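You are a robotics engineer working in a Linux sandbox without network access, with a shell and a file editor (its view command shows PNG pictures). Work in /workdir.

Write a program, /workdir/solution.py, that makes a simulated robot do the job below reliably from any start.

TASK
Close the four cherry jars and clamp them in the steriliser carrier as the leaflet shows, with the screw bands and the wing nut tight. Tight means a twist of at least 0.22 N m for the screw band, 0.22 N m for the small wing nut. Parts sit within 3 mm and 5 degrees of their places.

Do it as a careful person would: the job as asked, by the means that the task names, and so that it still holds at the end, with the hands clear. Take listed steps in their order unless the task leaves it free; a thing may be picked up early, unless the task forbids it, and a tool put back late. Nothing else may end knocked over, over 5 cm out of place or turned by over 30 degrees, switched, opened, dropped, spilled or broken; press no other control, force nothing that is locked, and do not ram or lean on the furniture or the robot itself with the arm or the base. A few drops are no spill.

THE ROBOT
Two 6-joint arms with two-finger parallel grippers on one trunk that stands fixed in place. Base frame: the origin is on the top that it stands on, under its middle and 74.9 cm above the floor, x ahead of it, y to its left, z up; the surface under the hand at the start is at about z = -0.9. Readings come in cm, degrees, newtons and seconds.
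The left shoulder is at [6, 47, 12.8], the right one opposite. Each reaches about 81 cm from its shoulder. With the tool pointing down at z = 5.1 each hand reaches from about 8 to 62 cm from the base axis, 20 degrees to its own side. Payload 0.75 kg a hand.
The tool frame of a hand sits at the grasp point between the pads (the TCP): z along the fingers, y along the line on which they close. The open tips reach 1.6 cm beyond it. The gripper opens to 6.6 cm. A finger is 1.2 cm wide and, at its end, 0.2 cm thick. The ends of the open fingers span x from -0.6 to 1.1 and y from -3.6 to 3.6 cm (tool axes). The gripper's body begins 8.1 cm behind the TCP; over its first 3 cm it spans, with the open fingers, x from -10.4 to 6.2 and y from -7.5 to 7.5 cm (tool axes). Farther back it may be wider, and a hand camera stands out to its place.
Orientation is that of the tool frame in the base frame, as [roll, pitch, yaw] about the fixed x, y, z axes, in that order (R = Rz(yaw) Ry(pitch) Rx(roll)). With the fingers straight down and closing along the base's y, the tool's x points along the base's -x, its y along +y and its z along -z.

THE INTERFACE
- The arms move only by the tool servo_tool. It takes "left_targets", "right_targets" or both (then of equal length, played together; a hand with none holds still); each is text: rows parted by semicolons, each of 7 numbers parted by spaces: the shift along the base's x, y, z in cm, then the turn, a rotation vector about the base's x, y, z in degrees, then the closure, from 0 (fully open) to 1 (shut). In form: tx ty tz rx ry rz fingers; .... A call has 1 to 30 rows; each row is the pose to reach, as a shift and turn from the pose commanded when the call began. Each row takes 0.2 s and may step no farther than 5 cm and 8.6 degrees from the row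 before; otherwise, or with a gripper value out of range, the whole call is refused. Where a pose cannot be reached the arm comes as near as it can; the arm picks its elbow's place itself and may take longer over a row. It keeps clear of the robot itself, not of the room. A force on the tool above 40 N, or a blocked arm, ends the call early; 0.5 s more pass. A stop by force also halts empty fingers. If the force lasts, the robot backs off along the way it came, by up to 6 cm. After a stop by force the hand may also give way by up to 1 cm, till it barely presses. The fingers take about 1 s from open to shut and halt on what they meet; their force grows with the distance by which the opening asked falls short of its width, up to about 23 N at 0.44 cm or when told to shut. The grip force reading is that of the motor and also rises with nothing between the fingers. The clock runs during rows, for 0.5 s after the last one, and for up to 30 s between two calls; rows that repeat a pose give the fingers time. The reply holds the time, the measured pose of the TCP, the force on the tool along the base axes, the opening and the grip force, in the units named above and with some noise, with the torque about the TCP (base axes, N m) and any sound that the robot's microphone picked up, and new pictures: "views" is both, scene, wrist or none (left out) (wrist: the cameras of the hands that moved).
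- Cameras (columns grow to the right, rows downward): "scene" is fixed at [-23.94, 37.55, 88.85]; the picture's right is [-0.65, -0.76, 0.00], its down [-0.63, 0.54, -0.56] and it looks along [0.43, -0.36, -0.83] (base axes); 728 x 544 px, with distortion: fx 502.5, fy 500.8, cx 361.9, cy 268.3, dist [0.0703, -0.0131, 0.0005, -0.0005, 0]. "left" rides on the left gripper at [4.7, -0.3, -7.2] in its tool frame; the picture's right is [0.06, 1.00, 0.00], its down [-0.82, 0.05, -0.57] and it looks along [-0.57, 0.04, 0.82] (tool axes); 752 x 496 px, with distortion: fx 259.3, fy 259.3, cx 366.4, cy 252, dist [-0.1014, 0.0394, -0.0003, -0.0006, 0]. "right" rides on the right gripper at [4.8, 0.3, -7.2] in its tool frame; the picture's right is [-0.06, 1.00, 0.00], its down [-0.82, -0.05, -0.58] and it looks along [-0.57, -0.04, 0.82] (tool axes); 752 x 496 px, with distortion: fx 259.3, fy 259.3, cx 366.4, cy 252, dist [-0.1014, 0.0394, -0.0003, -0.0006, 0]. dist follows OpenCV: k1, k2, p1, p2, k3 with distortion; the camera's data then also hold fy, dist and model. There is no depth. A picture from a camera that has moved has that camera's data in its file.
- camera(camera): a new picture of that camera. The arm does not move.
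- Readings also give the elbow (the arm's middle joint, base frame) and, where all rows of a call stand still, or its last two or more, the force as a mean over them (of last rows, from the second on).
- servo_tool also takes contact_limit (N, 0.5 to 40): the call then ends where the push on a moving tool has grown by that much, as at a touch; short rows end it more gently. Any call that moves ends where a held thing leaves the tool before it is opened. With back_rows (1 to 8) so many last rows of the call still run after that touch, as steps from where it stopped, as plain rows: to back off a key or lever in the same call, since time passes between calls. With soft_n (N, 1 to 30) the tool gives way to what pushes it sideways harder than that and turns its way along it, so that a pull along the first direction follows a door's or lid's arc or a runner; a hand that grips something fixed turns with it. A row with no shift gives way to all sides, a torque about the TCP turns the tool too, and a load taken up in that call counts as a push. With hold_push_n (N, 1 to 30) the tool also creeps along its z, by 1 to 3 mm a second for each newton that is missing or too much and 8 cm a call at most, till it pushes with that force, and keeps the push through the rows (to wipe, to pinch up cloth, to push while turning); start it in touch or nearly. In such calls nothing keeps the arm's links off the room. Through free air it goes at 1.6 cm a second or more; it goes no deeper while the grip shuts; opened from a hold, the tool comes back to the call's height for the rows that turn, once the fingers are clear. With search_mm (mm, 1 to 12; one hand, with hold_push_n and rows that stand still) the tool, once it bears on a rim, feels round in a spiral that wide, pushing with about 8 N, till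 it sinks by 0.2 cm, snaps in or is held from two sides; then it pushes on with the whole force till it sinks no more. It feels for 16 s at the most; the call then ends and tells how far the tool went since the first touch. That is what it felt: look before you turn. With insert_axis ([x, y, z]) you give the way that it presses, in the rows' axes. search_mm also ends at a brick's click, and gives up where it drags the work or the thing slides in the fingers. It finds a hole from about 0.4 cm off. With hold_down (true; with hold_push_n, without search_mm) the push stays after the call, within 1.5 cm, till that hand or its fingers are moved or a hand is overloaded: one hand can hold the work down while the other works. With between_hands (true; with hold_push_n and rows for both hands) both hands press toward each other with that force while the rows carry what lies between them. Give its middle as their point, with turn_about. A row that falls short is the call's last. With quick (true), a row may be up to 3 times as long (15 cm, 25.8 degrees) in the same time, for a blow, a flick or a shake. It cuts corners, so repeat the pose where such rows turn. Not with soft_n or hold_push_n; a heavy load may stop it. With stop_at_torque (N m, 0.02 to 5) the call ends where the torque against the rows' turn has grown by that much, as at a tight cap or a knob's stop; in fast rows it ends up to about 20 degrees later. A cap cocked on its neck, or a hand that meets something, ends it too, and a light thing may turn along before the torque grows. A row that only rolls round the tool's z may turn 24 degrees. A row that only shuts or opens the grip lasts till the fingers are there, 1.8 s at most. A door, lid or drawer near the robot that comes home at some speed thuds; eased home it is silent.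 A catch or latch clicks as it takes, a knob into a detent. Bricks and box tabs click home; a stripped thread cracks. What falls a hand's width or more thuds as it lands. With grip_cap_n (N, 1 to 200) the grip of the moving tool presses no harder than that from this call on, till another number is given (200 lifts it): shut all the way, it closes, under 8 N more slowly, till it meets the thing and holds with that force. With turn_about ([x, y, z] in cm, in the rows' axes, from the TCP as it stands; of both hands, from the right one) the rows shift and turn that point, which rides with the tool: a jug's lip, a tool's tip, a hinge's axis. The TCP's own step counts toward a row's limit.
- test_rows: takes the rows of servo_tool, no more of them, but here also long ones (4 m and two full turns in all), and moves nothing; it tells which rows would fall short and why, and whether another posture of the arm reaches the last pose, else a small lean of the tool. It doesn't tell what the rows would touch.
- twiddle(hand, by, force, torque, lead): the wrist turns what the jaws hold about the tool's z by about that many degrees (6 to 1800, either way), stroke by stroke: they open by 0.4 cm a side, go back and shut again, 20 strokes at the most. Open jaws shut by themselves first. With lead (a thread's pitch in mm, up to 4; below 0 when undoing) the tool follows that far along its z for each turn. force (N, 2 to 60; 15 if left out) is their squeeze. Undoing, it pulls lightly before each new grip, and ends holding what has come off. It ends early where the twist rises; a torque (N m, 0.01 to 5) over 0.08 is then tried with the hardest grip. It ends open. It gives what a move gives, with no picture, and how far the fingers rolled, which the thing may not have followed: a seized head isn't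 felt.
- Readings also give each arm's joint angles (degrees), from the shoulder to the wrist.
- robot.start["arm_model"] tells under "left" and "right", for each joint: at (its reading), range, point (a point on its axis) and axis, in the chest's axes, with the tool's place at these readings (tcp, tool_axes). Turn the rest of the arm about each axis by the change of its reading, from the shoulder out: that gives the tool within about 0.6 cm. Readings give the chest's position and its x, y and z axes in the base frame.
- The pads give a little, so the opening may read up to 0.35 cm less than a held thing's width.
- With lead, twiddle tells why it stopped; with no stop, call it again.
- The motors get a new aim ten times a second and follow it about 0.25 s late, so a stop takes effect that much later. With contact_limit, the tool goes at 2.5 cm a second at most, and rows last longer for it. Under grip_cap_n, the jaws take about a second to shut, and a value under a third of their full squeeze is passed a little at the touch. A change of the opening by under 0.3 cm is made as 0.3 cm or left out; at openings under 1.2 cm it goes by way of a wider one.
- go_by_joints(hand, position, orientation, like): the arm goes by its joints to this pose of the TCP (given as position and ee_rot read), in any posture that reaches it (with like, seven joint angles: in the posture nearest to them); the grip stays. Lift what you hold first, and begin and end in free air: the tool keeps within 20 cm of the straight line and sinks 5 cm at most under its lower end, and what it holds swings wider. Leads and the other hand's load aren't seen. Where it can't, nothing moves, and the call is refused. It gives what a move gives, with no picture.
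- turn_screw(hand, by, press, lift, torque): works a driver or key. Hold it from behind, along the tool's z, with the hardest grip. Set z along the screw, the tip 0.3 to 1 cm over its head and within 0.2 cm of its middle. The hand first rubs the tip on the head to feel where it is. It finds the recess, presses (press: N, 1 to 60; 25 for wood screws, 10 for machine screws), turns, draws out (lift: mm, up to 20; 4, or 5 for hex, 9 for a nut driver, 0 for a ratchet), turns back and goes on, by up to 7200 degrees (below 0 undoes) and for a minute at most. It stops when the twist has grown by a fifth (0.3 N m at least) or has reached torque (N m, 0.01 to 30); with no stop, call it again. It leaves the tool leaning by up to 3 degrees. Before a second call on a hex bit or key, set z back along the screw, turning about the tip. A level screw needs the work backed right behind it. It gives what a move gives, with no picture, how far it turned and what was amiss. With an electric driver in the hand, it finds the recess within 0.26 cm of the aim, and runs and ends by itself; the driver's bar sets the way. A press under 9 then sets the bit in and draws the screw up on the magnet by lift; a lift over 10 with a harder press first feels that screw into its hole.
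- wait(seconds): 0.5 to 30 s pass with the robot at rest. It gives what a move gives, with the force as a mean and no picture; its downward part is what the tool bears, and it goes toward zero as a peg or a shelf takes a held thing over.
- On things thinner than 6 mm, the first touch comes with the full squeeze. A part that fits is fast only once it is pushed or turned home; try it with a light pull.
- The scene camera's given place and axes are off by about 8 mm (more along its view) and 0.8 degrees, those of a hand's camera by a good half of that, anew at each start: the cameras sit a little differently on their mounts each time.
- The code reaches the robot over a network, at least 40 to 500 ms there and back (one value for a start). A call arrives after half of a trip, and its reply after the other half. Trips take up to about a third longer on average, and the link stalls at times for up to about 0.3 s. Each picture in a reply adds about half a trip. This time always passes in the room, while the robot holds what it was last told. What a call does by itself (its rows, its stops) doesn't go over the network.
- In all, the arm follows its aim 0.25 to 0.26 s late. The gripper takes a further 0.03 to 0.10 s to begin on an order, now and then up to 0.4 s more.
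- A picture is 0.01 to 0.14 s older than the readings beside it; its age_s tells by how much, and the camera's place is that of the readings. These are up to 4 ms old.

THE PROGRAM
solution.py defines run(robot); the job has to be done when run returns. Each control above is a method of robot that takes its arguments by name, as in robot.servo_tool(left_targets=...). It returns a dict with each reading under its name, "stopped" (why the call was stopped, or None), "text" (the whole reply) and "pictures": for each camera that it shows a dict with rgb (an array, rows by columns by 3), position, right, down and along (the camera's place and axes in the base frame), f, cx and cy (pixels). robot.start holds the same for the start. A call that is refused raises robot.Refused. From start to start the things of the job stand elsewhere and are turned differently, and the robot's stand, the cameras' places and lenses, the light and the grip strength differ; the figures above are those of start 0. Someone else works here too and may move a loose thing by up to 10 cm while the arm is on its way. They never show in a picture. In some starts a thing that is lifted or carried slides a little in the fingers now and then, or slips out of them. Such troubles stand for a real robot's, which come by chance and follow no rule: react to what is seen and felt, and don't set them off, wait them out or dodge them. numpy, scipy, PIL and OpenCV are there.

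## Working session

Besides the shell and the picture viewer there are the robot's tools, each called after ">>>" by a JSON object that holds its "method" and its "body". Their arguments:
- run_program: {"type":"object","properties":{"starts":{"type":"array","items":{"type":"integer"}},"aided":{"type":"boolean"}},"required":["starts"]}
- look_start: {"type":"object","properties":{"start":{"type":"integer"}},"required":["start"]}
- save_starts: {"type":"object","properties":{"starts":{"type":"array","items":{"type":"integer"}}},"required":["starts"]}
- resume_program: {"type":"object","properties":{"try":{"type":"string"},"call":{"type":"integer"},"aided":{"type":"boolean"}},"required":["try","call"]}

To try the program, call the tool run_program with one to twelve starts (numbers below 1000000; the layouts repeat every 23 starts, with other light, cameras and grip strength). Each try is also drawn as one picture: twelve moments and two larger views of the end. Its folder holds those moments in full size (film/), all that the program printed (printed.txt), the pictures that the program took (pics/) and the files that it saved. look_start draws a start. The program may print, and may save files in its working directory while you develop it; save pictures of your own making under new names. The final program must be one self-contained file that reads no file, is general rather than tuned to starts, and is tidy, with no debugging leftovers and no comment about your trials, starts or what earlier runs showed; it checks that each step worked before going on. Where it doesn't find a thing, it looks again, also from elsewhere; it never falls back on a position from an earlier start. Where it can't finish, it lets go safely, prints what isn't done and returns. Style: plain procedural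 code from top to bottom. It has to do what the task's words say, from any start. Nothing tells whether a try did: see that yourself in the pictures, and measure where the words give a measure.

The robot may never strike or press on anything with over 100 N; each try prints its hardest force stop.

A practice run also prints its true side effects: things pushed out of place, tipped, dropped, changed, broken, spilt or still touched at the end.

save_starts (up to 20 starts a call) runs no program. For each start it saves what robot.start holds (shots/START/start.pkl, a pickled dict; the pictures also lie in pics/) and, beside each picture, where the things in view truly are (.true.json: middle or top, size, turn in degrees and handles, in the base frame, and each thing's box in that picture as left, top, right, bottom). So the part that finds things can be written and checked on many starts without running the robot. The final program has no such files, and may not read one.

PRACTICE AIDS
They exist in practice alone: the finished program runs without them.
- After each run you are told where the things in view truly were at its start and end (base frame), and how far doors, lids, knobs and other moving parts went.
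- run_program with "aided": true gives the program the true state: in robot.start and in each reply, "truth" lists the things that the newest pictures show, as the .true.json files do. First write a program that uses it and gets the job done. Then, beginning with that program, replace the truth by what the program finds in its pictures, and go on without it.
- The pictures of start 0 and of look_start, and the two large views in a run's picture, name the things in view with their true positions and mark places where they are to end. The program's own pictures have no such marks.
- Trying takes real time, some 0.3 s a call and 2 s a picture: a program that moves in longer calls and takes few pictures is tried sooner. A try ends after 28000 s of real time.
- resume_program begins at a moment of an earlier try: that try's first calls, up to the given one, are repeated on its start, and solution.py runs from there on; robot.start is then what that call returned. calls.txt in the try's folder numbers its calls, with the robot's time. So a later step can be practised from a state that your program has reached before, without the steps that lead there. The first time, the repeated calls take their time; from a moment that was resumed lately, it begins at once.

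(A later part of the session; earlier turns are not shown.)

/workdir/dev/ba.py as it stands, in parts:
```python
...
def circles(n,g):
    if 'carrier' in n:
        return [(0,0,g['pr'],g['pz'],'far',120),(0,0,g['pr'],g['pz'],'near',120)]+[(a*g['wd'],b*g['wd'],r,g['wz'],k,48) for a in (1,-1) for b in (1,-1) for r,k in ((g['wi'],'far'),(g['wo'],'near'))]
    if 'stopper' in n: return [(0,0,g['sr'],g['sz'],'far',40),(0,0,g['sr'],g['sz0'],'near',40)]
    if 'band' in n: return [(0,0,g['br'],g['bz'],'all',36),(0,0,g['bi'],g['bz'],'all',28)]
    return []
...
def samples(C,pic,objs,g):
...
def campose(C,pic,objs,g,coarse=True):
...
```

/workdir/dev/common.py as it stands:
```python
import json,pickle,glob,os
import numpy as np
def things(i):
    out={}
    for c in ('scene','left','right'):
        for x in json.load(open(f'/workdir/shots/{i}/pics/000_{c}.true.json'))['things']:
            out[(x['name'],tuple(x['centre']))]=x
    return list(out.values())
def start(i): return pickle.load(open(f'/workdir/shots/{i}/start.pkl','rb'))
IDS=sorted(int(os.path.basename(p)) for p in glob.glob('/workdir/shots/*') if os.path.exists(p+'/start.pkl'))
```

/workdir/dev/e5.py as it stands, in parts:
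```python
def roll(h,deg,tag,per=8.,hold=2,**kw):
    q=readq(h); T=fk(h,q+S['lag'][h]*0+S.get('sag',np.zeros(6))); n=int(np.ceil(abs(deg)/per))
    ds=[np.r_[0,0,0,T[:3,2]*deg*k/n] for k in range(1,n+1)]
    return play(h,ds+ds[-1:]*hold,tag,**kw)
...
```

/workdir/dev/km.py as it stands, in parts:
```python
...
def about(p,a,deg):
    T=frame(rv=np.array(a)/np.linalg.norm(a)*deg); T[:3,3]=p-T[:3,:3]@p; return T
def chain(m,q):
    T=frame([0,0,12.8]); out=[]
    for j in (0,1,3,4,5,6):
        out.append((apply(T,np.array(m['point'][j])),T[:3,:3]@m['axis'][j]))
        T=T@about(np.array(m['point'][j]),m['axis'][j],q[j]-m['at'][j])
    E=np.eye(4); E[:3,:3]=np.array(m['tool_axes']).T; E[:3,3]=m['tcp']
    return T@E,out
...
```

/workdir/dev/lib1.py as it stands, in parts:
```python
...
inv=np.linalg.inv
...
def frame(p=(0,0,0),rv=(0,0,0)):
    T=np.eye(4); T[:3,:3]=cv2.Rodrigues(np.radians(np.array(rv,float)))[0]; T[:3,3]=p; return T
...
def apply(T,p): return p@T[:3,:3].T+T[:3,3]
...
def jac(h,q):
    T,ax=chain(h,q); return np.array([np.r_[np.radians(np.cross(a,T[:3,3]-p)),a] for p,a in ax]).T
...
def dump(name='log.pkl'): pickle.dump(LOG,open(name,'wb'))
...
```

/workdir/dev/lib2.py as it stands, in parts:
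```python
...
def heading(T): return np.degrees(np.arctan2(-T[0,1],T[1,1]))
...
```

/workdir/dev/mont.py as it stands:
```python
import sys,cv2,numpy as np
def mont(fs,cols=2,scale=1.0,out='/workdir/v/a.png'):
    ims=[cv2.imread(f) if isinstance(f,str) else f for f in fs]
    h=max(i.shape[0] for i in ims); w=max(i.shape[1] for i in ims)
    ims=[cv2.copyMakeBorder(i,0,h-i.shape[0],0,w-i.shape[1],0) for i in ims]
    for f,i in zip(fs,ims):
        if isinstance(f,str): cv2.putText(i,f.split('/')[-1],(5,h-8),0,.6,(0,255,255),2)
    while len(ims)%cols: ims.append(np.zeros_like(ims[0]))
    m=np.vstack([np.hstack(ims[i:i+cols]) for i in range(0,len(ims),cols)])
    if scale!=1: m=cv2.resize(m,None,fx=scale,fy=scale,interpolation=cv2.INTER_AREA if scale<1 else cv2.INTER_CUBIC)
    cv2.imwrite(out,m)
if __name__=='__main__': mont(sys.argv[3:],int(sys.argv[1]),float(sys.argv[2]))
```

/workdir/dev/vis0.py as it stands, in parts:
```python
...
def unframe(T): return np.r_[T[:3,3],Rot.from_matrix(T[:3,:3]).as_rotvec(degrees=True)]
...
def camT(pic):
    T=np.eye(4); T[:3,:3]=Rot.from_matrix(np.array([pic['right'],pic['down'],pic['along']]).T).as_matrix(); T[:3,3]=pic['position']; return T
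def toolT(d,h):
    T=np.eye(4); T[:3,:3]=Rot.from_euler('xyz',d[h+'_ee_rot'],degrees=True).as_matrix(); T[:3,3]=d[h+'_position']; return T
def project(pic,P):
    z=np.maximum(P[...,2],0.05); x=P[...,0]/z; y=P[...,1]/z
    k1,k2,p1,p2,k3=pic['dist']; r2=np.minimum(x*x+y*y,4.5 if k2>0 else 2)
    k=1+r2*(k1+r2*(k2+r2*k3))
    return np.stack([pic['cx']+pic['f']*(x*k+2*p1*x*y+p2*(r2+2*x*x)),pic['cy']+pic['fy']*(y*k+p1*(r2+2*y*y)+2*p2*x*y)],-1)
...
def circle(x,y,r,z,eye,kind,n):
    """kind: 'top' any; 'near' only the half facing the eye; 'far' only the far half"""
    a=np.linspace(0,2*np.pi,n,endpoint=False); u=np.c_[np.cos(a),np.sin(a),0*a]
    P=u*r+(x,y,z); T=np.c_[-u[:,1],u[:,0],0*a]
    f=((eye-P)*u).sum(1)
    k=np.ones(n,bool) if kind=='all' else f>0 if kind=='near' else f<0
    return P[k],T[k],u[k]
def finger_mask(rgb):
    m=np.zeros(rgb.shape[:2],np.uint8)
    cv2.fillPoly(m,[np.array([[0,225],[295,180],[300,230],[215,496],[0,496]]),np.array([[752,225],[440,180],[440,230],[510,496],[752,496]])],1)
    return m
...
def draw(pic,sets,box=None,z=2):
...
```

```bash
cd /workdir/dev; cat > ba2.py <<'EOF'
from ba import *
import ba
G=pickle.load(open('ba_004_start0.pkl','rb'))['G']
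if sys.argv[1]=='0': print(G, things(0)[0])
for st in map(int,sys.argv[1:]):
    run=f'012_start{st}'
    L=pickle.load(open(f'../runs/{run}/log.pkl','rb'))
    th={}
    for d in L:
        for x in d.get('truth',[]): th[(x['name'],tuple(np.round(x['centre'],0)))]=x
    th=list(th.values()); z0=np.median([t['foot_top_z'][0] for t in th])
    objs=[(t['name'],np.array([*t['centre'][:2],z0,t['yaw']])) for t in th if circles(t['name'],G)]
    V=[]
    for i,d in enumerate(L):
        for h in ('left','right'):
            if h in d['pictures'] and d.get(h+'_grip_width',0)>6.5:
                pic=d['pictures'][h]; pic['mask']=cv2.dilate(finger_mask(pic['rgb']),np.ones((31,31)))
                try: C,e,n=campose(camT(pic),pic,objs,G)
                except ValueError: continue
                car=sum(len(a['uv']) for a in samples(C,pic,objs,G) if 'carrier' in objs[a['j']][0])
                V.append(dict(i=i,h=h,C=C,e=e,n=n,car=car,C0=camT(pic),d={a:b for a,b in d.items() if a!='pictures'},age=pic.get('age_s')))
                for k in ('gx','gy','sm'): pic.pop(k,0)
    pickle.dump(dict(V=V,model=L[0]['arm_model'],G=G,objs=objs,th=th,z0=z0),open(f'ba_{run}.pkl','wb'))
    print(st,[(v['i'],round(v['e'],2),v['n'],v['car']) for v in V],flush=True)
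EOF
export OMP_NUM_THREADS=1; time (python3 ba2.py 0 1 2 3 & python3 ba2.py 4 6 7 8; wait) 2>&1 | sed 's/np.float64//g'
```

```text
{'pr': (9.724494954467707), 'pz': (0.6939250607873435), 'wd': (4.203811921143229), 'wi': (2.8839910277182366), 'wo': (3.195644488116341), 'wz': (2.3812078579491547), 'rr': 0.4, 'sr': (2.4936251915621312), 'sz': (1.1776758998972494), 'sz0': (1.0451150407580336), 'kr': 1.55, 'br': (2.8334365788458675), 'bi': (1.8254312395881422), 'bz': 1.65, 'bb': 2.9, 'bbz': 0.1} {'name': 'small cherry jar', 'centre': [27.0, 24.0, 2.7], 'size': [5.6, 5.6, 7.2], 'yaw': -29.0, 'tilt': 0, 'foot_top_z': [-0.9, 6.3], 'box': [719, -175, 1243, 76]}
0 [(0, (0.3), 213, 167), (0, (0.18), 406, 227), (2, (0.18), 113, 5), (3, (0.12), 174, 155), (4, (0.17), 311, 98), (5, (0.18), 265, 121), (6, (0.21), 423, 174), (7, (0.2), 465, 287), (8, (0.22), 320, 253), (9, (0.23), 421, 253), (10, (0.25), 538, 262), (11, (0.28), 375, 242), (12, (0.19), 414, 267), (13, (0.18), 408, 278), (16, (0.16), 120, 16), (17, (0.2), 328, 17), (18, (0.26), 305, 185), (19, (0.21), 260, 156), (20, (0.24), 312, 59), (21, (0.22), 359, 199), (22, (0.2), 364, 244), (23, (0.27), 330, 249), (24, (0.16), 300, 260), (25, (0.28), 389, 281), (26, (0.18), 336, 251), (27, (0.16), 392, 279), (28, (0.24), 478, 270), (31, (0.19), 324, 12)]
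4 [(0, (0.25), 321, 234), (0, (0.24), 164, 43), (2, (0.19), 251, 83), (3, (0.17), 280, 207), (4, (0.16), 412, 116), (5, (0.15), 358, 190), (6, (0.15), 343, 89), (7, (0.18), 479, 269), (8, (0.28), 372, 241), (9, (0.2), 446, 241), (10, (0.24), 555, 281), (11, (0.18), 369, 232), (12, (0.19), 493, 270), (13, (0.17), 351, 267), (16, (0.16), 265, 93), (17, (0.24), 365, 94), (18, (0.18), 314, 197), (19, (0.2), 443, 250), (20, (0.21), 465, 103), (21, (0.23), 303, 167), (22, (0.2), 408, 190), (23, (0.22), 349, 239), (24, (0.25), 267, 238), (25, (0.26), 394, 280), (26, (0.19), 277, 228), (27, (0.21), 425, 276), (28, (0.22), 433, 269), (31, (0.26), 361, 89)]
1 [(0, (0.22), 488, 285), (0, (0.24), 243, 61), (2, (0.13), 40, 0), (3, (0.14), 269, 127), (4, (0.19), 350, 49), (5, (0.15), 230, 190), (6, (0.18), 511, 150), (7, (0.16), 522, 271), (8, (0.21), 370, 252), (9, (0.16), 412, 263), (10, (0.25), 568, 276), (11, (0.21), 450, 241), (12, (0.18), 521, 277), (13, (0.17), 347, 260), (16, (0.16), 40, 0), (17, (0.15), 260, 0), (18, (0.22), 276, 124), (19, (0.16), 173, 126), (20, (0.2), 343, 25), (21, (0.24), 372, 228), (22, (0.24), 437, 263), (23, (0.21), 341, 244), (24, (0.2), 284, 244), (25, (0.27), 374, 280), (26, (0.14), 286, 233), (27, (0.2), 356, 269), (28, (0.22), 506, 263), (31, (0.18), 258, 0)]
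6 [(0, (0.11), 235, 226), (0, (0.24), 181, 71), (2, (0.27), 221, 53), (3, (0.14), 189, 185), (4, (0.17), 306, 104), (5, (0.28), 368, 171), (6, (0.25), 368, 138), (7, (0.23), 488, 270), (8, (0.17), 341, 232), (9, (0.22), 511, 256), (10, (0.23), 460, 249), (11, (0.26), 366, 233), (12, (0.22), 411, 257), (13, (0.18), 351, 256), (16, (0.32), 223, 55), (17, (0.19), 250, 18), (18, (0.27), 195, 105), (19, (0.17), 340, 204), (20, (0.19), 282, 26), (21, (0.21), 407, 214), (22, (0.19), 365, 247), (23, (0.18), 303, 239), (24, (0.17), 278, 250), (25, (0.23), 267, 233), (26, (0.17), 263, 223), (27, (0.49), 383, 241), (28, (0.25), 447, 263), (31, (0.2), 248, 15)]
7 [(0, (0.26), 283, 219), (0, (0.29), 101, 0), (2, (0.24), 311, 105), (3, (0.24), 303, 239), (4, (0.2), 333, 149), (5, (0.18), 432, 185), (6, (0.17), 281, 57), (7, (0.19), 411, 254), (8, (0.3), 391, 247), (9, (0.3), 367, 248), (10, (0.28), 546, 281), (11, (0.26), 427, 242), (12, (0.23), 412, 276), (13, (0.22), 324, 264), (16, (0.22), 323, 116), (17, (0.19), 386, 96), (18, (0.26), 385, 164), (19, (0.23), 457, 248), (20, (0.16), 332, 95), (21, (0.21), 299, 163), (22, (0.25), 433, 205), (23, (0.28), 318, 254), (24, (0.16), 273, 250), (25, (0.37), 385, 250), (26, (0.29), 364, 255), (27, (0.26), 382, 269), (28, (0.24), 476, 274), (31, (0.21), 383, 94)]
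2 [(0, (0.23), 344, 221), (0, (0.22), 395, 201), (2, (0.22), 183, 63), (3, (0.15), 235, 190), (4, (0.17), 308, 117), (5, (0.22), 300, 184), (6, (0.3), 372, 73), (7, (0.2), 493, 266), (8, (0.24), 336, 234), (9, (0.32), 379, 255), (10, (0.29), 579, 273), (11, (0.25), 422, 237), (12, (0.21), 514, 272), (13, (0.14), 308, 274), (16, (0.25), 198, 70), (17, (0.18), 375, 110), (18, (0.17), 390, 206), (19, (0.21), 368, 230), (20, (0.24), 383, 119), (21, (0.23), 415, 133), (22, (0.14), 273, 209), (23, (0.32), 345, 242), (24, (0.13), 246, 246), (25, (0.21), 336, 272), (26, (0.17), 264, 241), (27, (0.2), 354, 275), (28, (0.28), 521, 260), (31, (0.19), 372, 100)]
8 [(0, (0.19), 180, 159), (0, (0.28), 306, 147), (2, (0.19), 51, 0), (3, (0.19), 160, 142), (4, (0.21), 321, 129), (5, (0.15), 117, 58), (6, (0.21), 533, 222), (7, (0.21), 511, 287), (8, (0.22), 417, 257), (9, (0.24), 448, 250), (10, (0.25), 567, 268), (11, (0.31), 399, 242), (12, (0.21), 478, 275), (13, (0.28), 329, 265), (16, (0.18), 58, 0), (17, (0.22), 354, 61), (18, (0.22), 293, 192), (19, (0.2), 189, 124), (20, (0.24), 423, 173), (21, (0.19), 265, 85), (22, (0.24), 344, 247), (23, (0.21), 333, 242), (24, (0.21), 285, 239), (25, (0.21), 346, 279), (26, (0.23), 292, 228), (27, (0.24), 389, 263), (28, (0.24), 479, 255), (31, (0.2), 361, 68)]
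3 [(0, (0.19), 262, 198), (0, (0.19), 369, 170), (2, (0.34), 144, 41), (3, (0.15), 313, 209), (4, (0.2), 328, 127), (5, (0.26), 273, 169), (6, (0.32), 477, 127), (7, (0.21), 459, 251), (8, (0.16), 406, 234), (9, (0.26), 478, 252), (10, (0.32), 615, 275), (11, (0.26), 416, 237), (12, (0.19), 444, 280), (13, (0.18), 280, 262), (16, (0.35), 148, 44), (17, (0.22), 329, 80), (18, (0.26), 341, 184), (19, (0.19), 291, 199), (20, (0.22), 346, 103), (21, (0.23), 415, 133), (22, (0.23), 358, 255), (23, (0.23), 302, 259), (24, (0.15), 256, 256), (25, (0.26), 344, 276), (26, (0.17), 265, 238), (27, (0.2), 353, 269), (28, (0.18), 430, 268), (31, (0.23), 324, 74)]
real	2m6.643s
user	3m52.566s
sys	0m13.940s
```

```bash
cd /workdir/dev; python3 mont.py 4 0.5 $(ls ../runs/012_start2/pics/*right.png | head -16)
```

```text
(no output)
```

View /workdir/v/a.png

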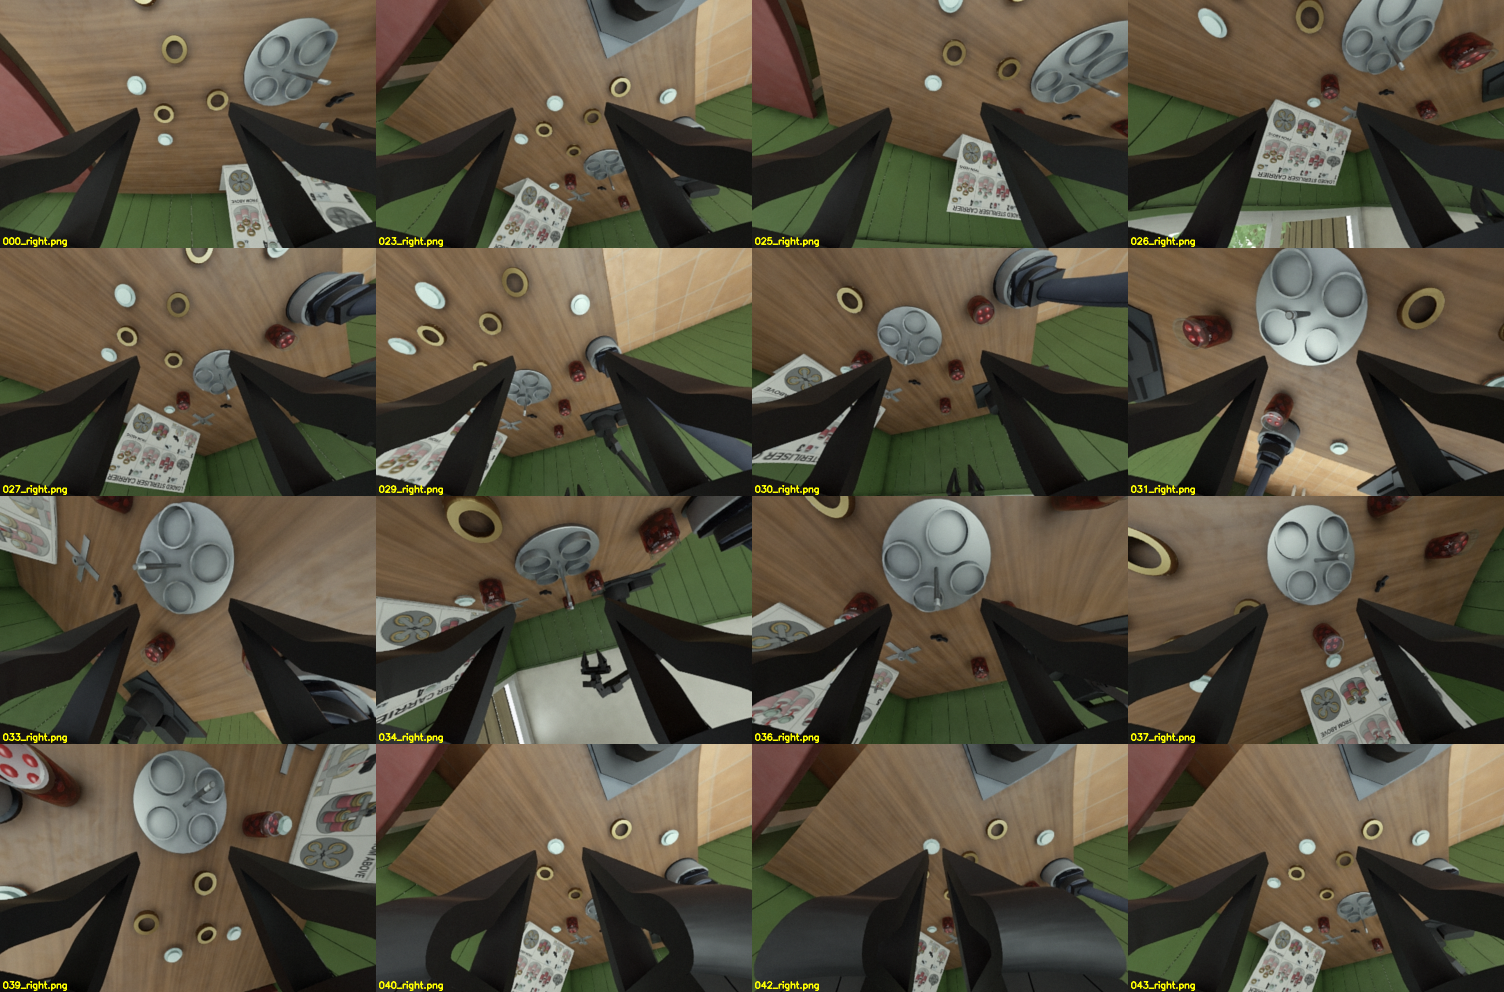

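```bash
cd /workdir/dev; cat > km2.py <<'EOF'
from ba import *
from km import about, chain
pic0=start(0)['pictures']['left']; pic0['mask']=cv2.dilate(finger_mask(pic0['rgb']),np.ones((31,31)))
JJ=[0,1,3,4,5,6]
names=[f'mount{i}' for i in range(6)]+[f'off{i}' for i in range(6)]+[f'gain{i}' for i in range(6)]+[f'flex{i}' for i in range(1,6)]+[f'sgn{i}' for i in (3,4,5)]+[f'lash{i}' for i in range(6)]+[f'base{i}' for i in range(6)]+[f'bend{i}' for i in range(6)]+['len0','len1']+[f'wrot{i}' for i in range(3)]+[f'sq{i}' for i in range(6)]+['s5','c5']+['lat']
N=len(names); ix={n:i for i,n in enumerate(names)}
def model(x,v):
    g=lambda n,k=1:x[ix[n]:ix[n]+k]
    dq=g('off0',6)+g('gain0',6)*v['u']+g('lash0',6)*v['lash']+g('sq0',6)*v['u']**2
    dq[1:]+=g('flex1',5)*v['tau'][1:]; dq[3:]+=g('sgn3',3)*np.tanh(v['tau'][3:]*15)
    dq[5]+=g('s5',2)@[np.sin(np.radians(v['q'][5])),np.cos(np.radians(v['q'][5]))]
    D=np.eye(4); ax=v['ax']
    for (p,a),d in zip(ax,dq): D=D@about(p,a,d)
    sh=g('len0')*(ax[2][0]-ax[1][0])/30+g('len1')*(ax[4][0]-ax[2][0])/30+g('lat')*ax[1][1]
    Z=frame(rv=[0,0,v['sg']*v['q'][5]]); M=v['M']; b=g('base0',6); e=g('bend0',6); p=v['T'][:3,3]
    return frame(b[:3]+ax[1][0]+sh,b[3:])@frame(-ax[1][0])@D@frame(p,g('wrot0',3))@frame(-p)@v['T']@inv(Z)@frame(e[:3],e[3:])@Z@M@frame(x[:3],x[3:6])
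def load():
  A=[]
  for st in (0,1,2,3,4,6,7,8):
    B=pickle.load(open(f'ba_012_start{st}.pkl','rb'))
    for h in ('left','right'):
        m=B['model'][h]; V=[v for v in B['V'] if v['h']==h and v['n']>150 and v['e']<0.4 and v['i']>0]
        Ms=np.array([unframe(inv(toolT(v['d'],h))@v['C0']) for v in V]); M=frame(Ms.mean(0)[:3],Ms.mean(0)[3:])
        for v in V:
            q7=np.array(v['d'][h+'_joint angles']); v['q']=q=q7[JJ]; _,ax=chain(m,q7); v['ax']=ax; v['T']=T=v['C0']@inv(M); v['M']=M
            v['sg']=np.sign(ax[5][1]@T[:3,2]); v['u']=(q-[50,0,85,0,85,0])/60; v['lash']=np.clip((q-v['d']['qc']-[0,.55,.4,0,.25,0])/[.22,.45,.4,.15,.2,.4],-1,1)
            ms=[(1,0.8,(ax[1][0]+ax[2][0])/2),(2,0.7,(ax[2][0]+ax[4][0])/2),(5,0.7,apply(T,np.array([0.3,0,-11.])))]
            v['tau']=np.array([sum(w*np.cross(c-p,[0,0,-1])@a for k,w,c in ms if k>=j) for j,(p,a) in enumerate(ax)])/[1,30,30,6,6,0.2]
            s=samples(v['C'],pic0,B['objs'],B['G']); W,n=[np.vstack([a[k] for a in s]) for k in ('W','n')]
            f=lambda x:(project(pic0,apply(inv(v['C']@frame(x[:3],x[3:])),W))*n).sum(1)
            Jm=np.array([(f(e*1e-3)-f(e*0))/1e-3 for e in np.eye(6)]).T
            v['cov']=inv(Jm.T@Jm)*1.2**2+np.diag([.02]*3+[.05]*3)**2; v['L']=np.linalg.cholesky(inv(v['cov'])).T
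        A.append(dict(st=st,h=h,V=V,M=M))
  return A
def res(x,V): return np.concatenate([v['L']@unframe(inv(v['C'])@model(x,v)) for v in V])
if __name__=='__main__':
  A=load(); mu=np.zeros(N); sd=np.full(N,0.3); sd[6:12]=2
  for a in A: a['x']=np.zeros(N)
  for outer in range(4):
    for a in A:
        r=res(a['x'],a['V']); a['J']=np.array([(res(a['x']+e*1e-3,a['V'])-r)/1e-3 for e in np.eye(N)]).T; a['y']=a['J']@a['x']-r
    s2=1
    for it in range(1 if outer<2 else 1500):
        for a in A:
            a['P']=inv(a['J'].T@a['J']/s2+np.diag(sd**-2.)); a['x']=mu+a['P']@a['J'].T@(a['y']-a['J']@mu)/s2
        if outer>=2:
            X=np.array([a['x'] for a in A]); mu=X.mean(0)*np.array([n[:3] in ('fle','sgn','las') for n in names]); sd=np.sqrt(((X-mu)**2).mean(0)+np.mean([np.diag(a['P']) for a in A],0))
            s2=sum(((a['y']-a['J']@a['x'])**2).sum()+np.trace(a['J']@a['P']@a['J'].T) for a in A)/sum(len(a['y']) for a in A)
  print('s',s2**.5)
  print('; '.join('%s %.2f±%.2f'%(n,m,s) for n,m,s in zip(names,mu,sd)))
  k=[i for i in range(N) if sd[i]>0.15]; print([names[i] for i in k])
  for a in A: print(a['st'],a['h'][0],a['x'][k].round(1),'%.2f'%res(a['x'],a['V']).std())
EOF
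time python3 km2.py
```

```text
s 0.9280123788953998
mount0 0.00±0.25; mount1 -0.00±0.24; mount2 -0.00±0.67; mount3 -0.00±0.26; mount4 0.00±0.10; mount5 -0.00±0.50; off0 0.00±0.81; off1 0.00±0.21; off2 0.00±0.25; off3 -0.00±2.58; off4 0.00±1.08; off5 0.00±0.33; gain0 -0.00±0.02; gain1 0.00±0.00; gain2 0.00±0.00; gain3 -0.00±0.07; gain4 -0.00±0.05; gain5 -0.00±0.01; flex1 0.00±0.00; flex2 -0.06±0.01; flex3 -0.04±0.01; flex4 -0.05±0.00; flex5 0.16±0.00; sgn3 -0.02±0.00; sgn4 0.00±0.00; sgn5 -0.02±0.02; lash0 0.00±0.00; lash1 0.01±0.00; lash2 0.00±0.00; lash3 0.00±0.01; lash4 -0.01±0.00; lash5 -0.00±0.00; base0 0.00±0.41; base1 0.00±0.20; base2 0.00±0.00; base3 -0.00±0.32; base4 -0.00±0.31; base5 -0.00±0.25; bend0 0.00±0.11; bend1 0.00±0.00; bend2 -0.00±0.01; bend3 0.00±0.11; bend4 -0.00±0.01; bend5 -0.00±1.91; len0 -0.00±0.02; len1 0.00±0.03; wrot0 0.00±0.07; wrot1 -0.00±0.05; wrot2 0.00±0.08; sq0 -0.00±0.00; sq1 0.00±0.00; sq2 0.00±0.00; sq3 -0.00±0.00; sq4 0.00±0.01; sq5 -0.00±0.00; s5 -0.00±0.00; c5 0.00±0.02; lat 0.00±0.05
['mount0', 'mount1', 'mount2', 'mount3', 'mount5', 'off0', 'off1', 'off2', 'off3', 'off4', 'off5', 'base0', 'base1', 'base3', 'base4', 'base5', 'bend5']
0 l [-0.2  0.2 -0.1  0.4 -0.   1.1  0.4  0.2 -3.8  0.7  0.   0.3 -0.2  0.6 -0.7 -0.1 -1.5] 0.53
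0 r [-0.4  0.2 -0.  -0.5  0.6 -0.2 -0.3 -0.4  0.9  1.5  0.   0.4  0.   0.1  0.6 -0.   1. ] 0.68
1 l [ 0.5 -0.5 -1.6  0.  -0.4  0.1  0.2 -0.1 -0.2 -0.9  0.  -0.4 -0.   0.2 -0.2 -0.  -0.7] 0.67
1 r [ 0.4  0.5  0.3 -0.  -0.5 -0.3 -0.2  0.1  0.9  0.1  0.   0.2 -0.  -0.3 -0.  -0.   1.5] 0.54
2 l [-0.1  0.2  0.4 -0.5 -0.9  0.4  0.2  0.1 -1.2 -0.2  0.   0.1 -0.1  0.1 -0.2 -0.  -1.5] 0.78
2 r [-0.1 -0.4  0.1 -0.3  0.  -0.1 -0.2 -0.2 -0.1  0.8 -0.1  0.2  0.1 -0.2  0.2 -0.  -2.6] 0.79
3 l [-0.  -0.   0.2 -0.1 -0.9 -0.3 -0.1 -0.3  0.7  0.1  0.1 -0.3 -0.1 -0.1  0.2  0.  -2.7] 0.68
3 r [-0.4  0.2  0.2  0.1 -0.3  0.6 -0.2 -0.  -2.  -0.5 -0.1 -0.1  0.2 -0.4  0.2  0.1 -1.8] 0.70
4 l [ 0.1 -0.1 -0.2  0.1 -0.1  0.1 -0.  -0.2  0.   2.4 -0.   0.8  0.   0.   0.3 -0.   0.5] 0.83
4 r [ 0.1 -0.1 -0.8  0.1  0.1 -0.5 -0.   0.1  1.3  1.5 -0.1  0.6  0.  -0.2 -0.1 -0.  -3.6] 1.15
6 l [ 0.2  0.  -0.1 -0.2  0.2  0.9  0.1  0.3 -2.9  1.5  0.   0.6 -0.2  0.4 -0.4 -0.1 -1.5] 0.65
6 r [ 0.1 -0.1  0.  -0.3  0.1  1.9  0.2  0.  -6.3 -1.3 -0.  -0.2  0.5 -0.7 -0.1  0.2  0.2] 0.90
7 l [-0.1 -0.1 -0.3 -0.  -0.1 -0.1  0.1  0.   0.7  1.3  0.   0.5  0.1  0.  -0.   0.  -0.7] 0.75
7 r [ 0.2  0.2 -1.8 -0.   0.   0.9  0.1  0.2 -3.5  0.5 -0.1  0.4  0.4 -0.3  0.   0.1 -2. ] 0.99
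8 l [ 0.1  0.  -0.1  0.1  0.8  0.6 -0.1  0.5 -1.8  0.4  0.1  0.4 -0.1  0.3 -0.3 -0.1 -3.1] 0.73
8 r [ 0.4 -0.3 -0.3 -0.3  0.6 -1.3 -0.   0.2  4.3 -0.2 -0.   0.1 -0.3 -0.1 -0.2 -0.1 -0.9] 0.96
real	0m18.655s
user	0m18.607s
sys	0m0.056s
```

```bash
mkdir -p /workdir/src; cd /workdir/src; cat > p1_geometry.py <<'EOF'
"""Close four cherry jars and clamp them in the steriliser carrier. Units: cm, degrees, newtons."""
import cv2
import numpy as np
from numpy.linalg import inv, norm
from scipy.optimize import least_squares
from scipy.signal import fftconvolve
from scipy.spatial.transform import Rotation

X, Y, Z = np.eye(3)
ZERO = np.zeros(3)

# The robot.
SIDE = {"left": 1, "right": -1}
SHOULDER = {"left": np.array([6, 47, 12.8]), "right": np.array([6, -47, 12.8])}
UPPER_ARM, FOREARM, HAND = 30.594, 30.0, 20.0
LINKS = ((Z, 0), (Y, UPPER_ARM), (Y, FOREARM), (Z, 0), (Y, HAND), (Z, 0))
FULL_OPENING = 6.6


# ---------------------------------------------------------------- frames and arm kinematics

def frame(position=ZERO, rotation=ZERO):
    """A 4 x 4 pose from a position and a rotation vector."""
    pose = np.eye(4)
    pose[:3, :3] = cv2.Rodrigues(np.radians(np.asarray(rotation, float)))[0]
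    pose[:3, 3] = position
    return pose


def apply(pose, points):
    return np.asarray(points) @ pose[:3, :3].T + pose[:3, 3]


def difference(pose, base):
    """The shift and turn, in the outer axes, that lead from base to pose."""
    turn = Rotation.from_matrix(pose[:3, :3] @ base[:3, :3].T).as_rotvec(degrees=True)
    return np.r_[pose[:3, 3] - base[:3, 3], turn]


def moved(pose, shift=ZERO, turn=ZERO):
    """The pose shifted, and turned about its own origin, in the outer axes."""
    result = frame(rotation=turn) @ pose
    result[:3, 3] = pose[:3, 3] + shift
    return result


def wrap(angle, period=360):
    return (angle + period / 2) % period - period / 2


def bearing(vector):
    return np.degrees(np.arctan2(vector[1], vector[0]))


def direction(angle):
    angle = np.radians(angle)
    return np.stack([np.cos(angle), np.sin(angle), 0 * angle], -1)


def forward(hand, joints):
    pose = frame(SHOULDER[hand])
    for (axis, length), angle in zip(LINKS, joints):
        pose = pose @ frame(rotation=axis * angle)
        pose[:3, 3] += length * pose[:3, 2]
    return pose


def inverse(hand, pose):
    """Joint angles for a tool pose, elbow up; beyond its reach the arm comes out stretched."""
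    wrist = pose[:3, 3] - HAND * pose[:3, 2] - SHOULDER[hand]
    elbow = np.arccos(min((wrist @ wrist - UPPER_ARM ** 2 - FOREARM ** 2) / (2 * UPPER_ARM * FOREARM), 1))
    shoulder = (np.arctan2(norm(wrist[:2]), wrist[2])
                - np.arctan2(FOREARM * np.sin(elbow), UPPER_ARM + FOREARM * np.cos(elbow)))
    swing = np.arctan2(wrist[1], wrist[0])
    rest = Rotation.from_euler("ZY", [swing, shoulder + elbow]).inv() * Rotation.from_matrix(pose[:3, :3])
    return np.degrees(np.r_[swing, shoulder, elbow, rest.as_euler("ZYZ")])


def tool_pose(position, heading, along=-Z):
    """A tool pose with the fingers along a direction and the camera looking toward a heading."""
    axis = np.cross(-Z, along)
    lean = np.degrees(np.arctan2(norm(axis), -along[2]))
    return frame(position, axis * lean / max(norm(axis), 1e-9)) @ frame(rotation=Z * heading) @ frame(rotation=Y * 180)


def true_tool(arm, joints):
    """Where the tool really is at these read joint angles."""
    return arm["base"] @ forward(arm["hand"], joints + arm["offsets"])


def joints_for(arm, pose):
    """The read joint angles at which the tool really is at this pose."""
    return inverse(arm["hand"], inv(arm["base"]) @ pose) - arm["offsets"]


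def read_tool(reply, hand):
    return frame(reply[hand + "_position"],
                 Rotation.from_euler("xyz", reply[hand + "_ee_rot"], degrees=True).as_rotvec(degrees=True))


def read_mount(reply, hand):
    """The hand camera's given pose in the tool frame."""
    picture = reply["pictures"][hand]
    axes = Rotation.from_matrix(np.array([picture["right"], picture["down"], picture["along"]]).T)
    return inv(read_tool(reply, hand)) @ frame(picture["position"], axes.as_rotvec(degrees=True))
EOF
cd ../dev; cat > t5.py <<'EOF'
exec(open('../src/p1_geometry.py').read())
import pickle
np.set_printoptions(precision=3,suppress=True,linewidth=200)
for st in (0,1,4):
    L=pickle.load(open(f'../runs/012_start{st}/log.pkl','rb'))
    for h,s in SIDE.items():
        E=[inverse(h,read_tool(d,h))-(np.array(d[h+'_joint angles'])[[0,1,3,4,5,6]]*[-s,1,1,-s,1,-s]+[0,11.31,-11.31,0,0,0]) for d in L[1:] if d['hand']==h]
        print(h,np.mean(E,0),np.std(E,0))
print({k:v for k,v in L[0]['pictures']['left'].items() if k!='rgb'})
EOF
python3 t5.py
```

```text
left [ 0.029 -0.084  0.064 -0.02   0.026 -0.018] [0.05  0.051 0.045 0.054 0.067 0.062]
right [-0.004 -0.098  0.08   0.023  0.003  0.03 ] [0.045 0.038 0.061 0.057 0.064 0.066]
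left [ 0.022 -0.086  0.067 -0.008  0.034 -0.046] [0.05  0.044 0.037 0.048 0.039 0.066]
right [-0.004 -0.109  0.06  -0.007  0.011  0.02 ] [0.047 0.037 0.04  0.041 0.053 0.049]
left [ 0.032 -0.079  0.05  -0.015  0.001 -0.018] [0.053 0.038 0.048 0.059 0.051 0.054]
right [-0.008 -0.103  0.081  0.005 -0.006  0.028] [0.049 0.04  0.07  0.041 0.053 0.065]
{'position': array([28.05, 13.21, 30.06]), 'right': array([-0.053,  0.998,  0.019]), 'down': array([0.825, 0.033, 0.564]), 'along': array([ 0.563,  0.046, -0.825]), 'f': 259.3, 'cx': 366.4, 'cy': 252.0, 'fy': 259.3, 'dist': array([-0.101,  0.039, -0.   , -0.001,  0.   ]), 'model': 'radial', 'age_s': 0.105}
```

```bash
cd /workdir/dev; cat > t6.py <<'EOF'
import km2, pickle
from vis0 import project, draw, unframe, rays
from mont import mont
A=km2.load()
exec(open('../src/p1_geometry.py').read())
SD=np.array([.8,.3,.3,2.7,1.3,2.0, .4,.4,.15,.35,.35,.3, .3,.3,.7,.35,.35,.5])
for a in A:
    h=a['h']
    def mk(x):
        b=frame(SHOULDER[h]); return dict(hand=h,offsets=x[:6],base=b@frame(x[6:9],x[9:12])@inv(b),mount=a['M']@frame(x[12:15],x[15:18]))
    qs=[inverse(h,v['T']) for v in a['V']]
    def f(x):
        arm=mk(x); return np.concatenate([v['L']@unframe(inv(v['C'])@true_tool(arm,q)@arm['mount']) for v,q in zip(a['V'],qs)]+[x/SD])
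    r=least_squares(f,np.zeros(18)); a['arm']=mk(r.x); P=inv(r.jac.T@r.jac)
    print(a['st'],h,r.x.round(1),r.fun[:-18].std().round(2))
print(np.sqrt(np.diag(P)))
pickle.dump({(a['st'],a['h']):a['arm'] for a in A},open('arms_true.pkl','wb'))
ims=[]
for a in A:
    if a['h']=='left': L=pickle.load(open(f'../runs/012_start{a["st"]}/log.pkl','rb'))
    ps=[d['pictures'][a['h']] for d in L if a['h'] in d['pictures'] and d[a['h']+'_grip_width']>6.5]
    pic=dict(ps[0],rgb=np.clip(np.mean([p['rgb'] for p in ps],0)*1.6,0,255).astype(np.uint8))
    P=np.array([[x,y,1.6] for x in (.6,-.6) for y in (3.3,-3.3,3.5,-3.5)])
    uv=project(pic,apply(inv(a['arm']['mount']),P)); c=uv.mean(0).astype(int)
    ims.append(draw(pic,[(uv,(0,0,255))],(c[0]-122,c[1]-35,c[0]+122,c[1]+35),3))
mont(ims,2,1)
EOF
python3 t6.py
```

```text
0 left [-1.   0.5  0.1  3.7  0.7 -1.6  0.3 -0.2  0.   0.6 -0.8 -0.1 -0.2  0.1 -0.1  0.4  0.  -0. ] 0.65
0 right [-0.2 -0.4 -0.4  0.9  1.6  1.3  0.4 -0.1 -0.   0.1  0.5 -0.  -0.4  0.2  0.  -0.5  0.2  0.4] 0.89
1 left [-0.   0.3 -0.2  0.1 -0.9 -0.8 -0.4 -0.   0.   0.1 -0.2 -0.   0.5 -0.5 -1.6  0.  -0.1 -0.3] 0.77
1 right [-0.3 -0.2  0.1  1.   0.1  1.3  0.1 -0.1  0.  -0.2 -0.1 -0.   0.4  0.4  0.4 -0.  -0.2 -0.3] 0.72
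2 left [-0.4  0.4  0.   1.1 -0.2 -1.9  0.1 -0.  -0.  -0.  -0.3 -0.1 -0.1  0.2  0.4 -0.5 -0.3 -0.6] 0.92
2 right [-0.  -0.2 -0.3 -0.1  0.9 -2.6  0.1  0.  -0.  -0.2  0.2 -0.  -0.1 -0.4  0.2 -0.3  0.1 -0.1] 0.89
3 left [ 0.3 -0.1 -0.5 -0.7  0.1 -3.1 -0.3 -0.1 -0.1 -0.1  0.3  0.   0.  -0.   0.2 -0.1 -0.2 -0.6] 0.78
3 right [ 0.6 -0.3  0.1 -2.  -0.5 -2.  -0.2  0.1  0.1 -0.4  0.2  0.1 -0.4  0.1  0.3  0.1 -0.1 -0.2] 0.78
4 left [-0.1 -0.  -0.2 -0.1  2.4  0.5  0.8  0.1  0.1  0.1  0.3 -0.   0.1 -0.1 -0.2  0.1 -0.  -0.1] 0.96
4 right [-0.4 -0.1  0.   1.3  1.6 -3.6  0.6 -0.1 -0.  -0.2 -0.1 -0.1  0.1 -0.1 -0.8  0.1  0.2 -0.1] 1.28
6 left [-0.9  0.2  0.2  2.8  1.5 -1.4  0.6 -0.1  0.   0.4 -0.4 -0.1  0.2  0.  -0.1 -0.2  0.1  0.1] 0.78
6 right [ 1.9  0.2 -0.  -6.3 -1.2  0.2 -0.3  0.4 -0.  -0.6 -0.3  0.3  0.1 -0.2  0.1 -0.3  0.   0. ] 1.24
7 left [ 0.2  0.1 -0.1 -0.8  1.4 -0.8  0.5  0.1 -0.  -0.  -0.   0.  -0.1 -0.1 -0.3 -0.  -0.  -0.1] 0.81
7 right [ 0.9 -0.1  0.2 -3.5  0.6 -1.9  0.3  0.3  0.2 -0.4  0.   0.1  0.2  0.1 -1.7 -0.   0.1 -0.1] 1.16
8 left [-0.5 -0.1  0.5  1.8  0.5 -2.6  0.4 -0.1 -0.   0.2 -0.3 -0.1  0.  -0.  -0.   0.1  0.4  0.4] 0.81
8 right [-1.2  0.   0.1  4.3 -0.1 -0.6  0.1 -0.3 -0.1  0.1 -0.3 -0.2  0.4 -0.3 -0.2 -0.4  0.3  0.3] 1.19
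[0.28 0.1  0.08 0.03 0.06 0.42 0.03 0.03 0.06 0.07 0.06 0.28 0.04 0.03 0.04 0.04 0.24 0.34]
```

View /workdir/v/a.png

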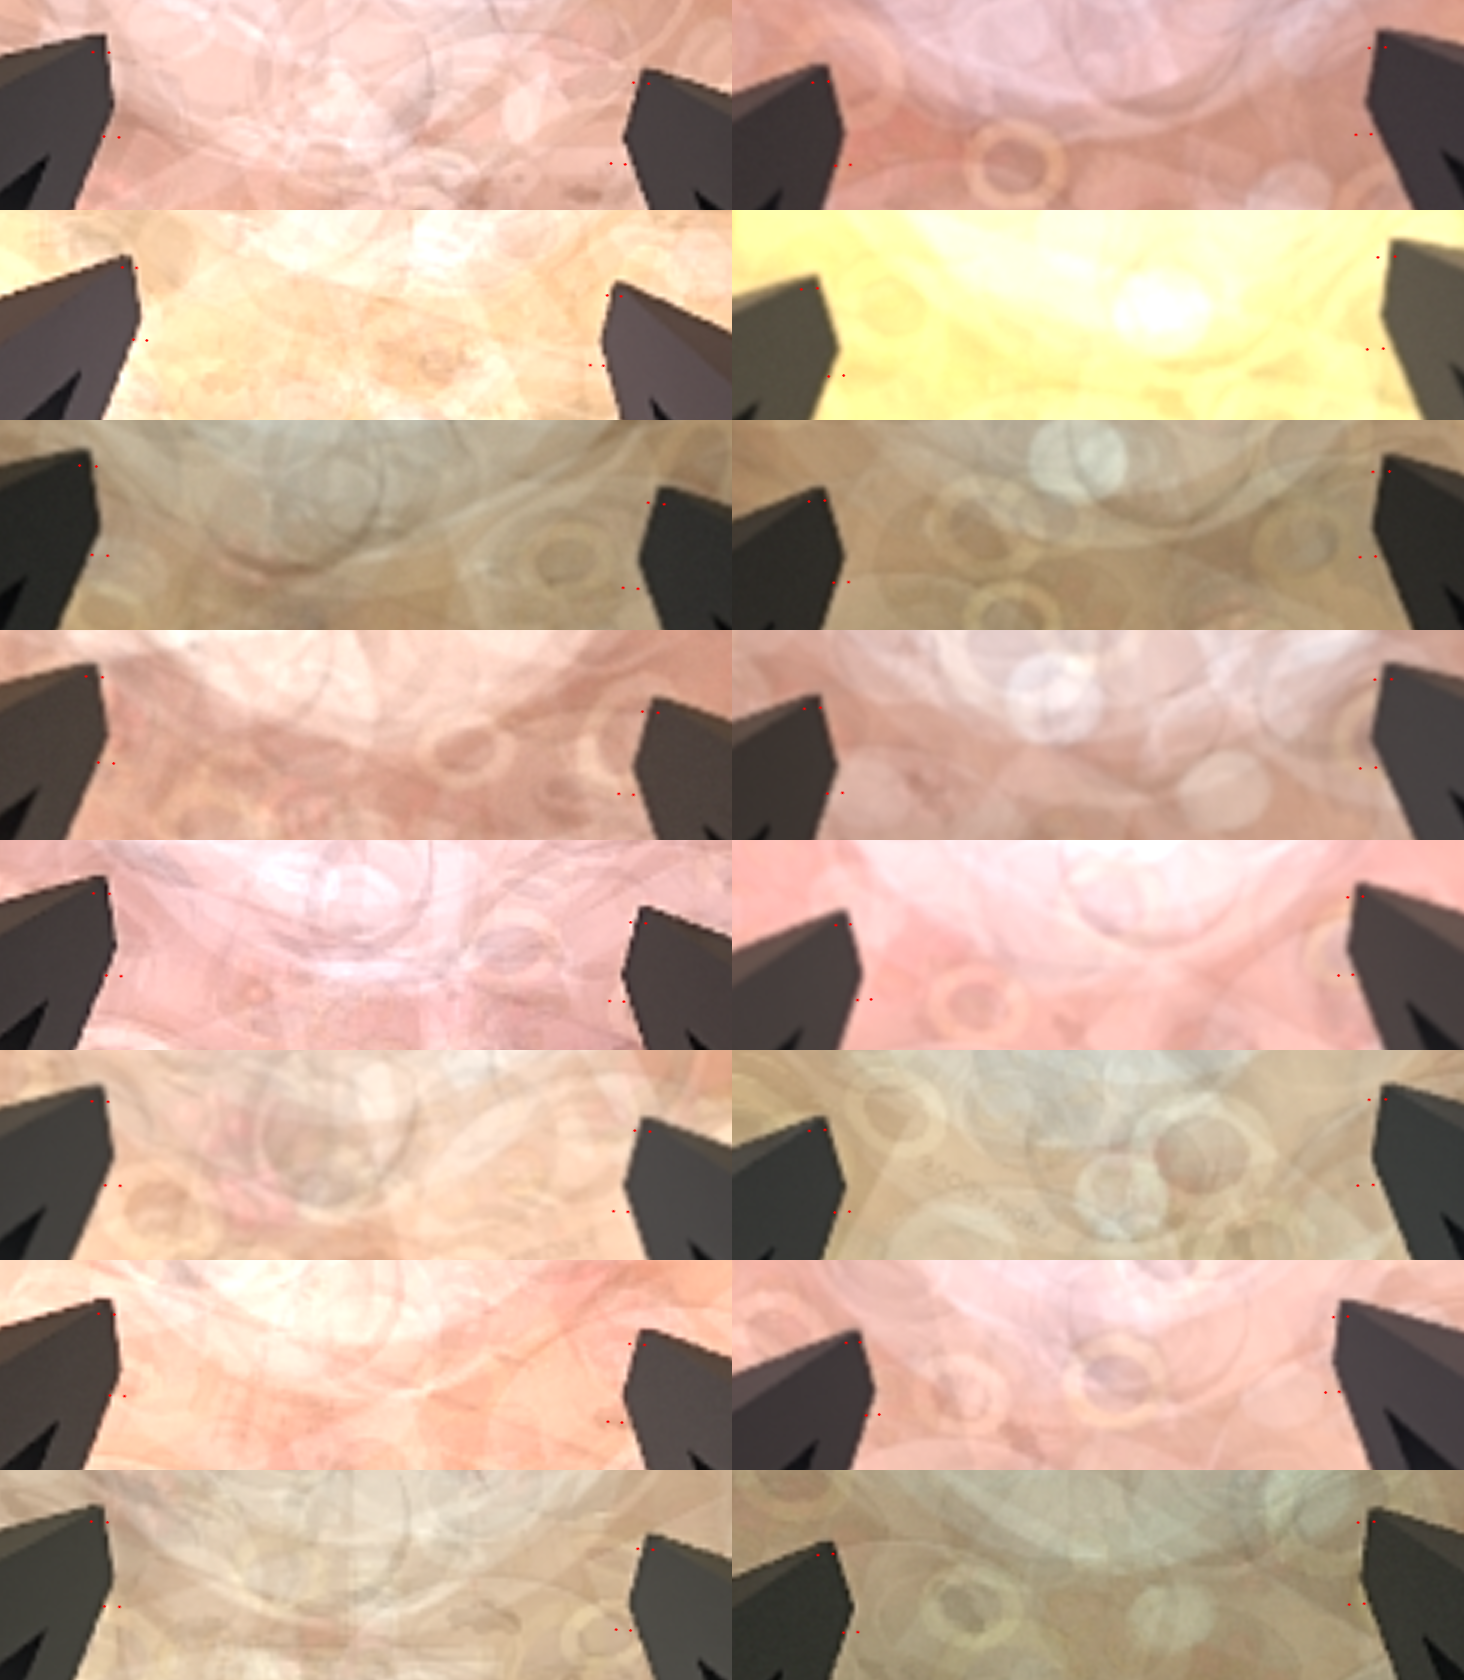

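```bash
cd /workdir/dev; cat > t7.py <<'EOF'
import pickle
from vis0 import project, draw, unframe, rays
from mont import mont
exec(open('../src/p1_geometry.py').read())
AR=pickle.load(open('arms_true.pkl','rb'))
# x, y beyond the pad, z
OUT=np.array([[-0.25,0,1.6],[0.8,0,1.6],[0.8,0.2,1.6],[1.9,2.2,-3.4],[1.7,3.6,-4.4],[1.9,6,-5.2],[1.9,6,-8],[-2.2,0,-8]])
ims=[]
for st,h in ((1,'left'),(4,'right')):
    L=pickle.load(open(f'../runs/012_start{st}/log.pkl','rb')); arm=AR[st,h]
    for d in [d for d in L if d['tag']=='park' and h in d['pictures']]:
        pic=d['pictures'][h]; w=d[h+'_grip_width']; pic['rgb']=(255*(pic['rgb']/255.)**0.7).astype(np.uint8)
        im=draw(pic,[],None,1)
        for s in (1,-1):
            P=(OUT+[0,w/2,0])*[1,s,1]; P=np.vstack([np.linspace(a,b,8,endpoint=False) for a,b in zip(P,np.roll(P,-1,0))])
            uv=project(pic,apply(inv(arm['mount']),P)); cv2.polylines(im,[(uv*16).astype(np.int32)],True,(0,0,255),1,cv2.LINE_AA,4)
            for u in uv[::8]: cv2.circle(im,tuple(u.astype(int)),2,(0,255,255),-1)
        ims.append(im); print(w)
mont([ims[i] for i in (2,5,0,3,1,4)],2,1)
EOF
python3 t7.py
```

```text
3.3
1.01
6.61
3.3
1.0
6.6
```

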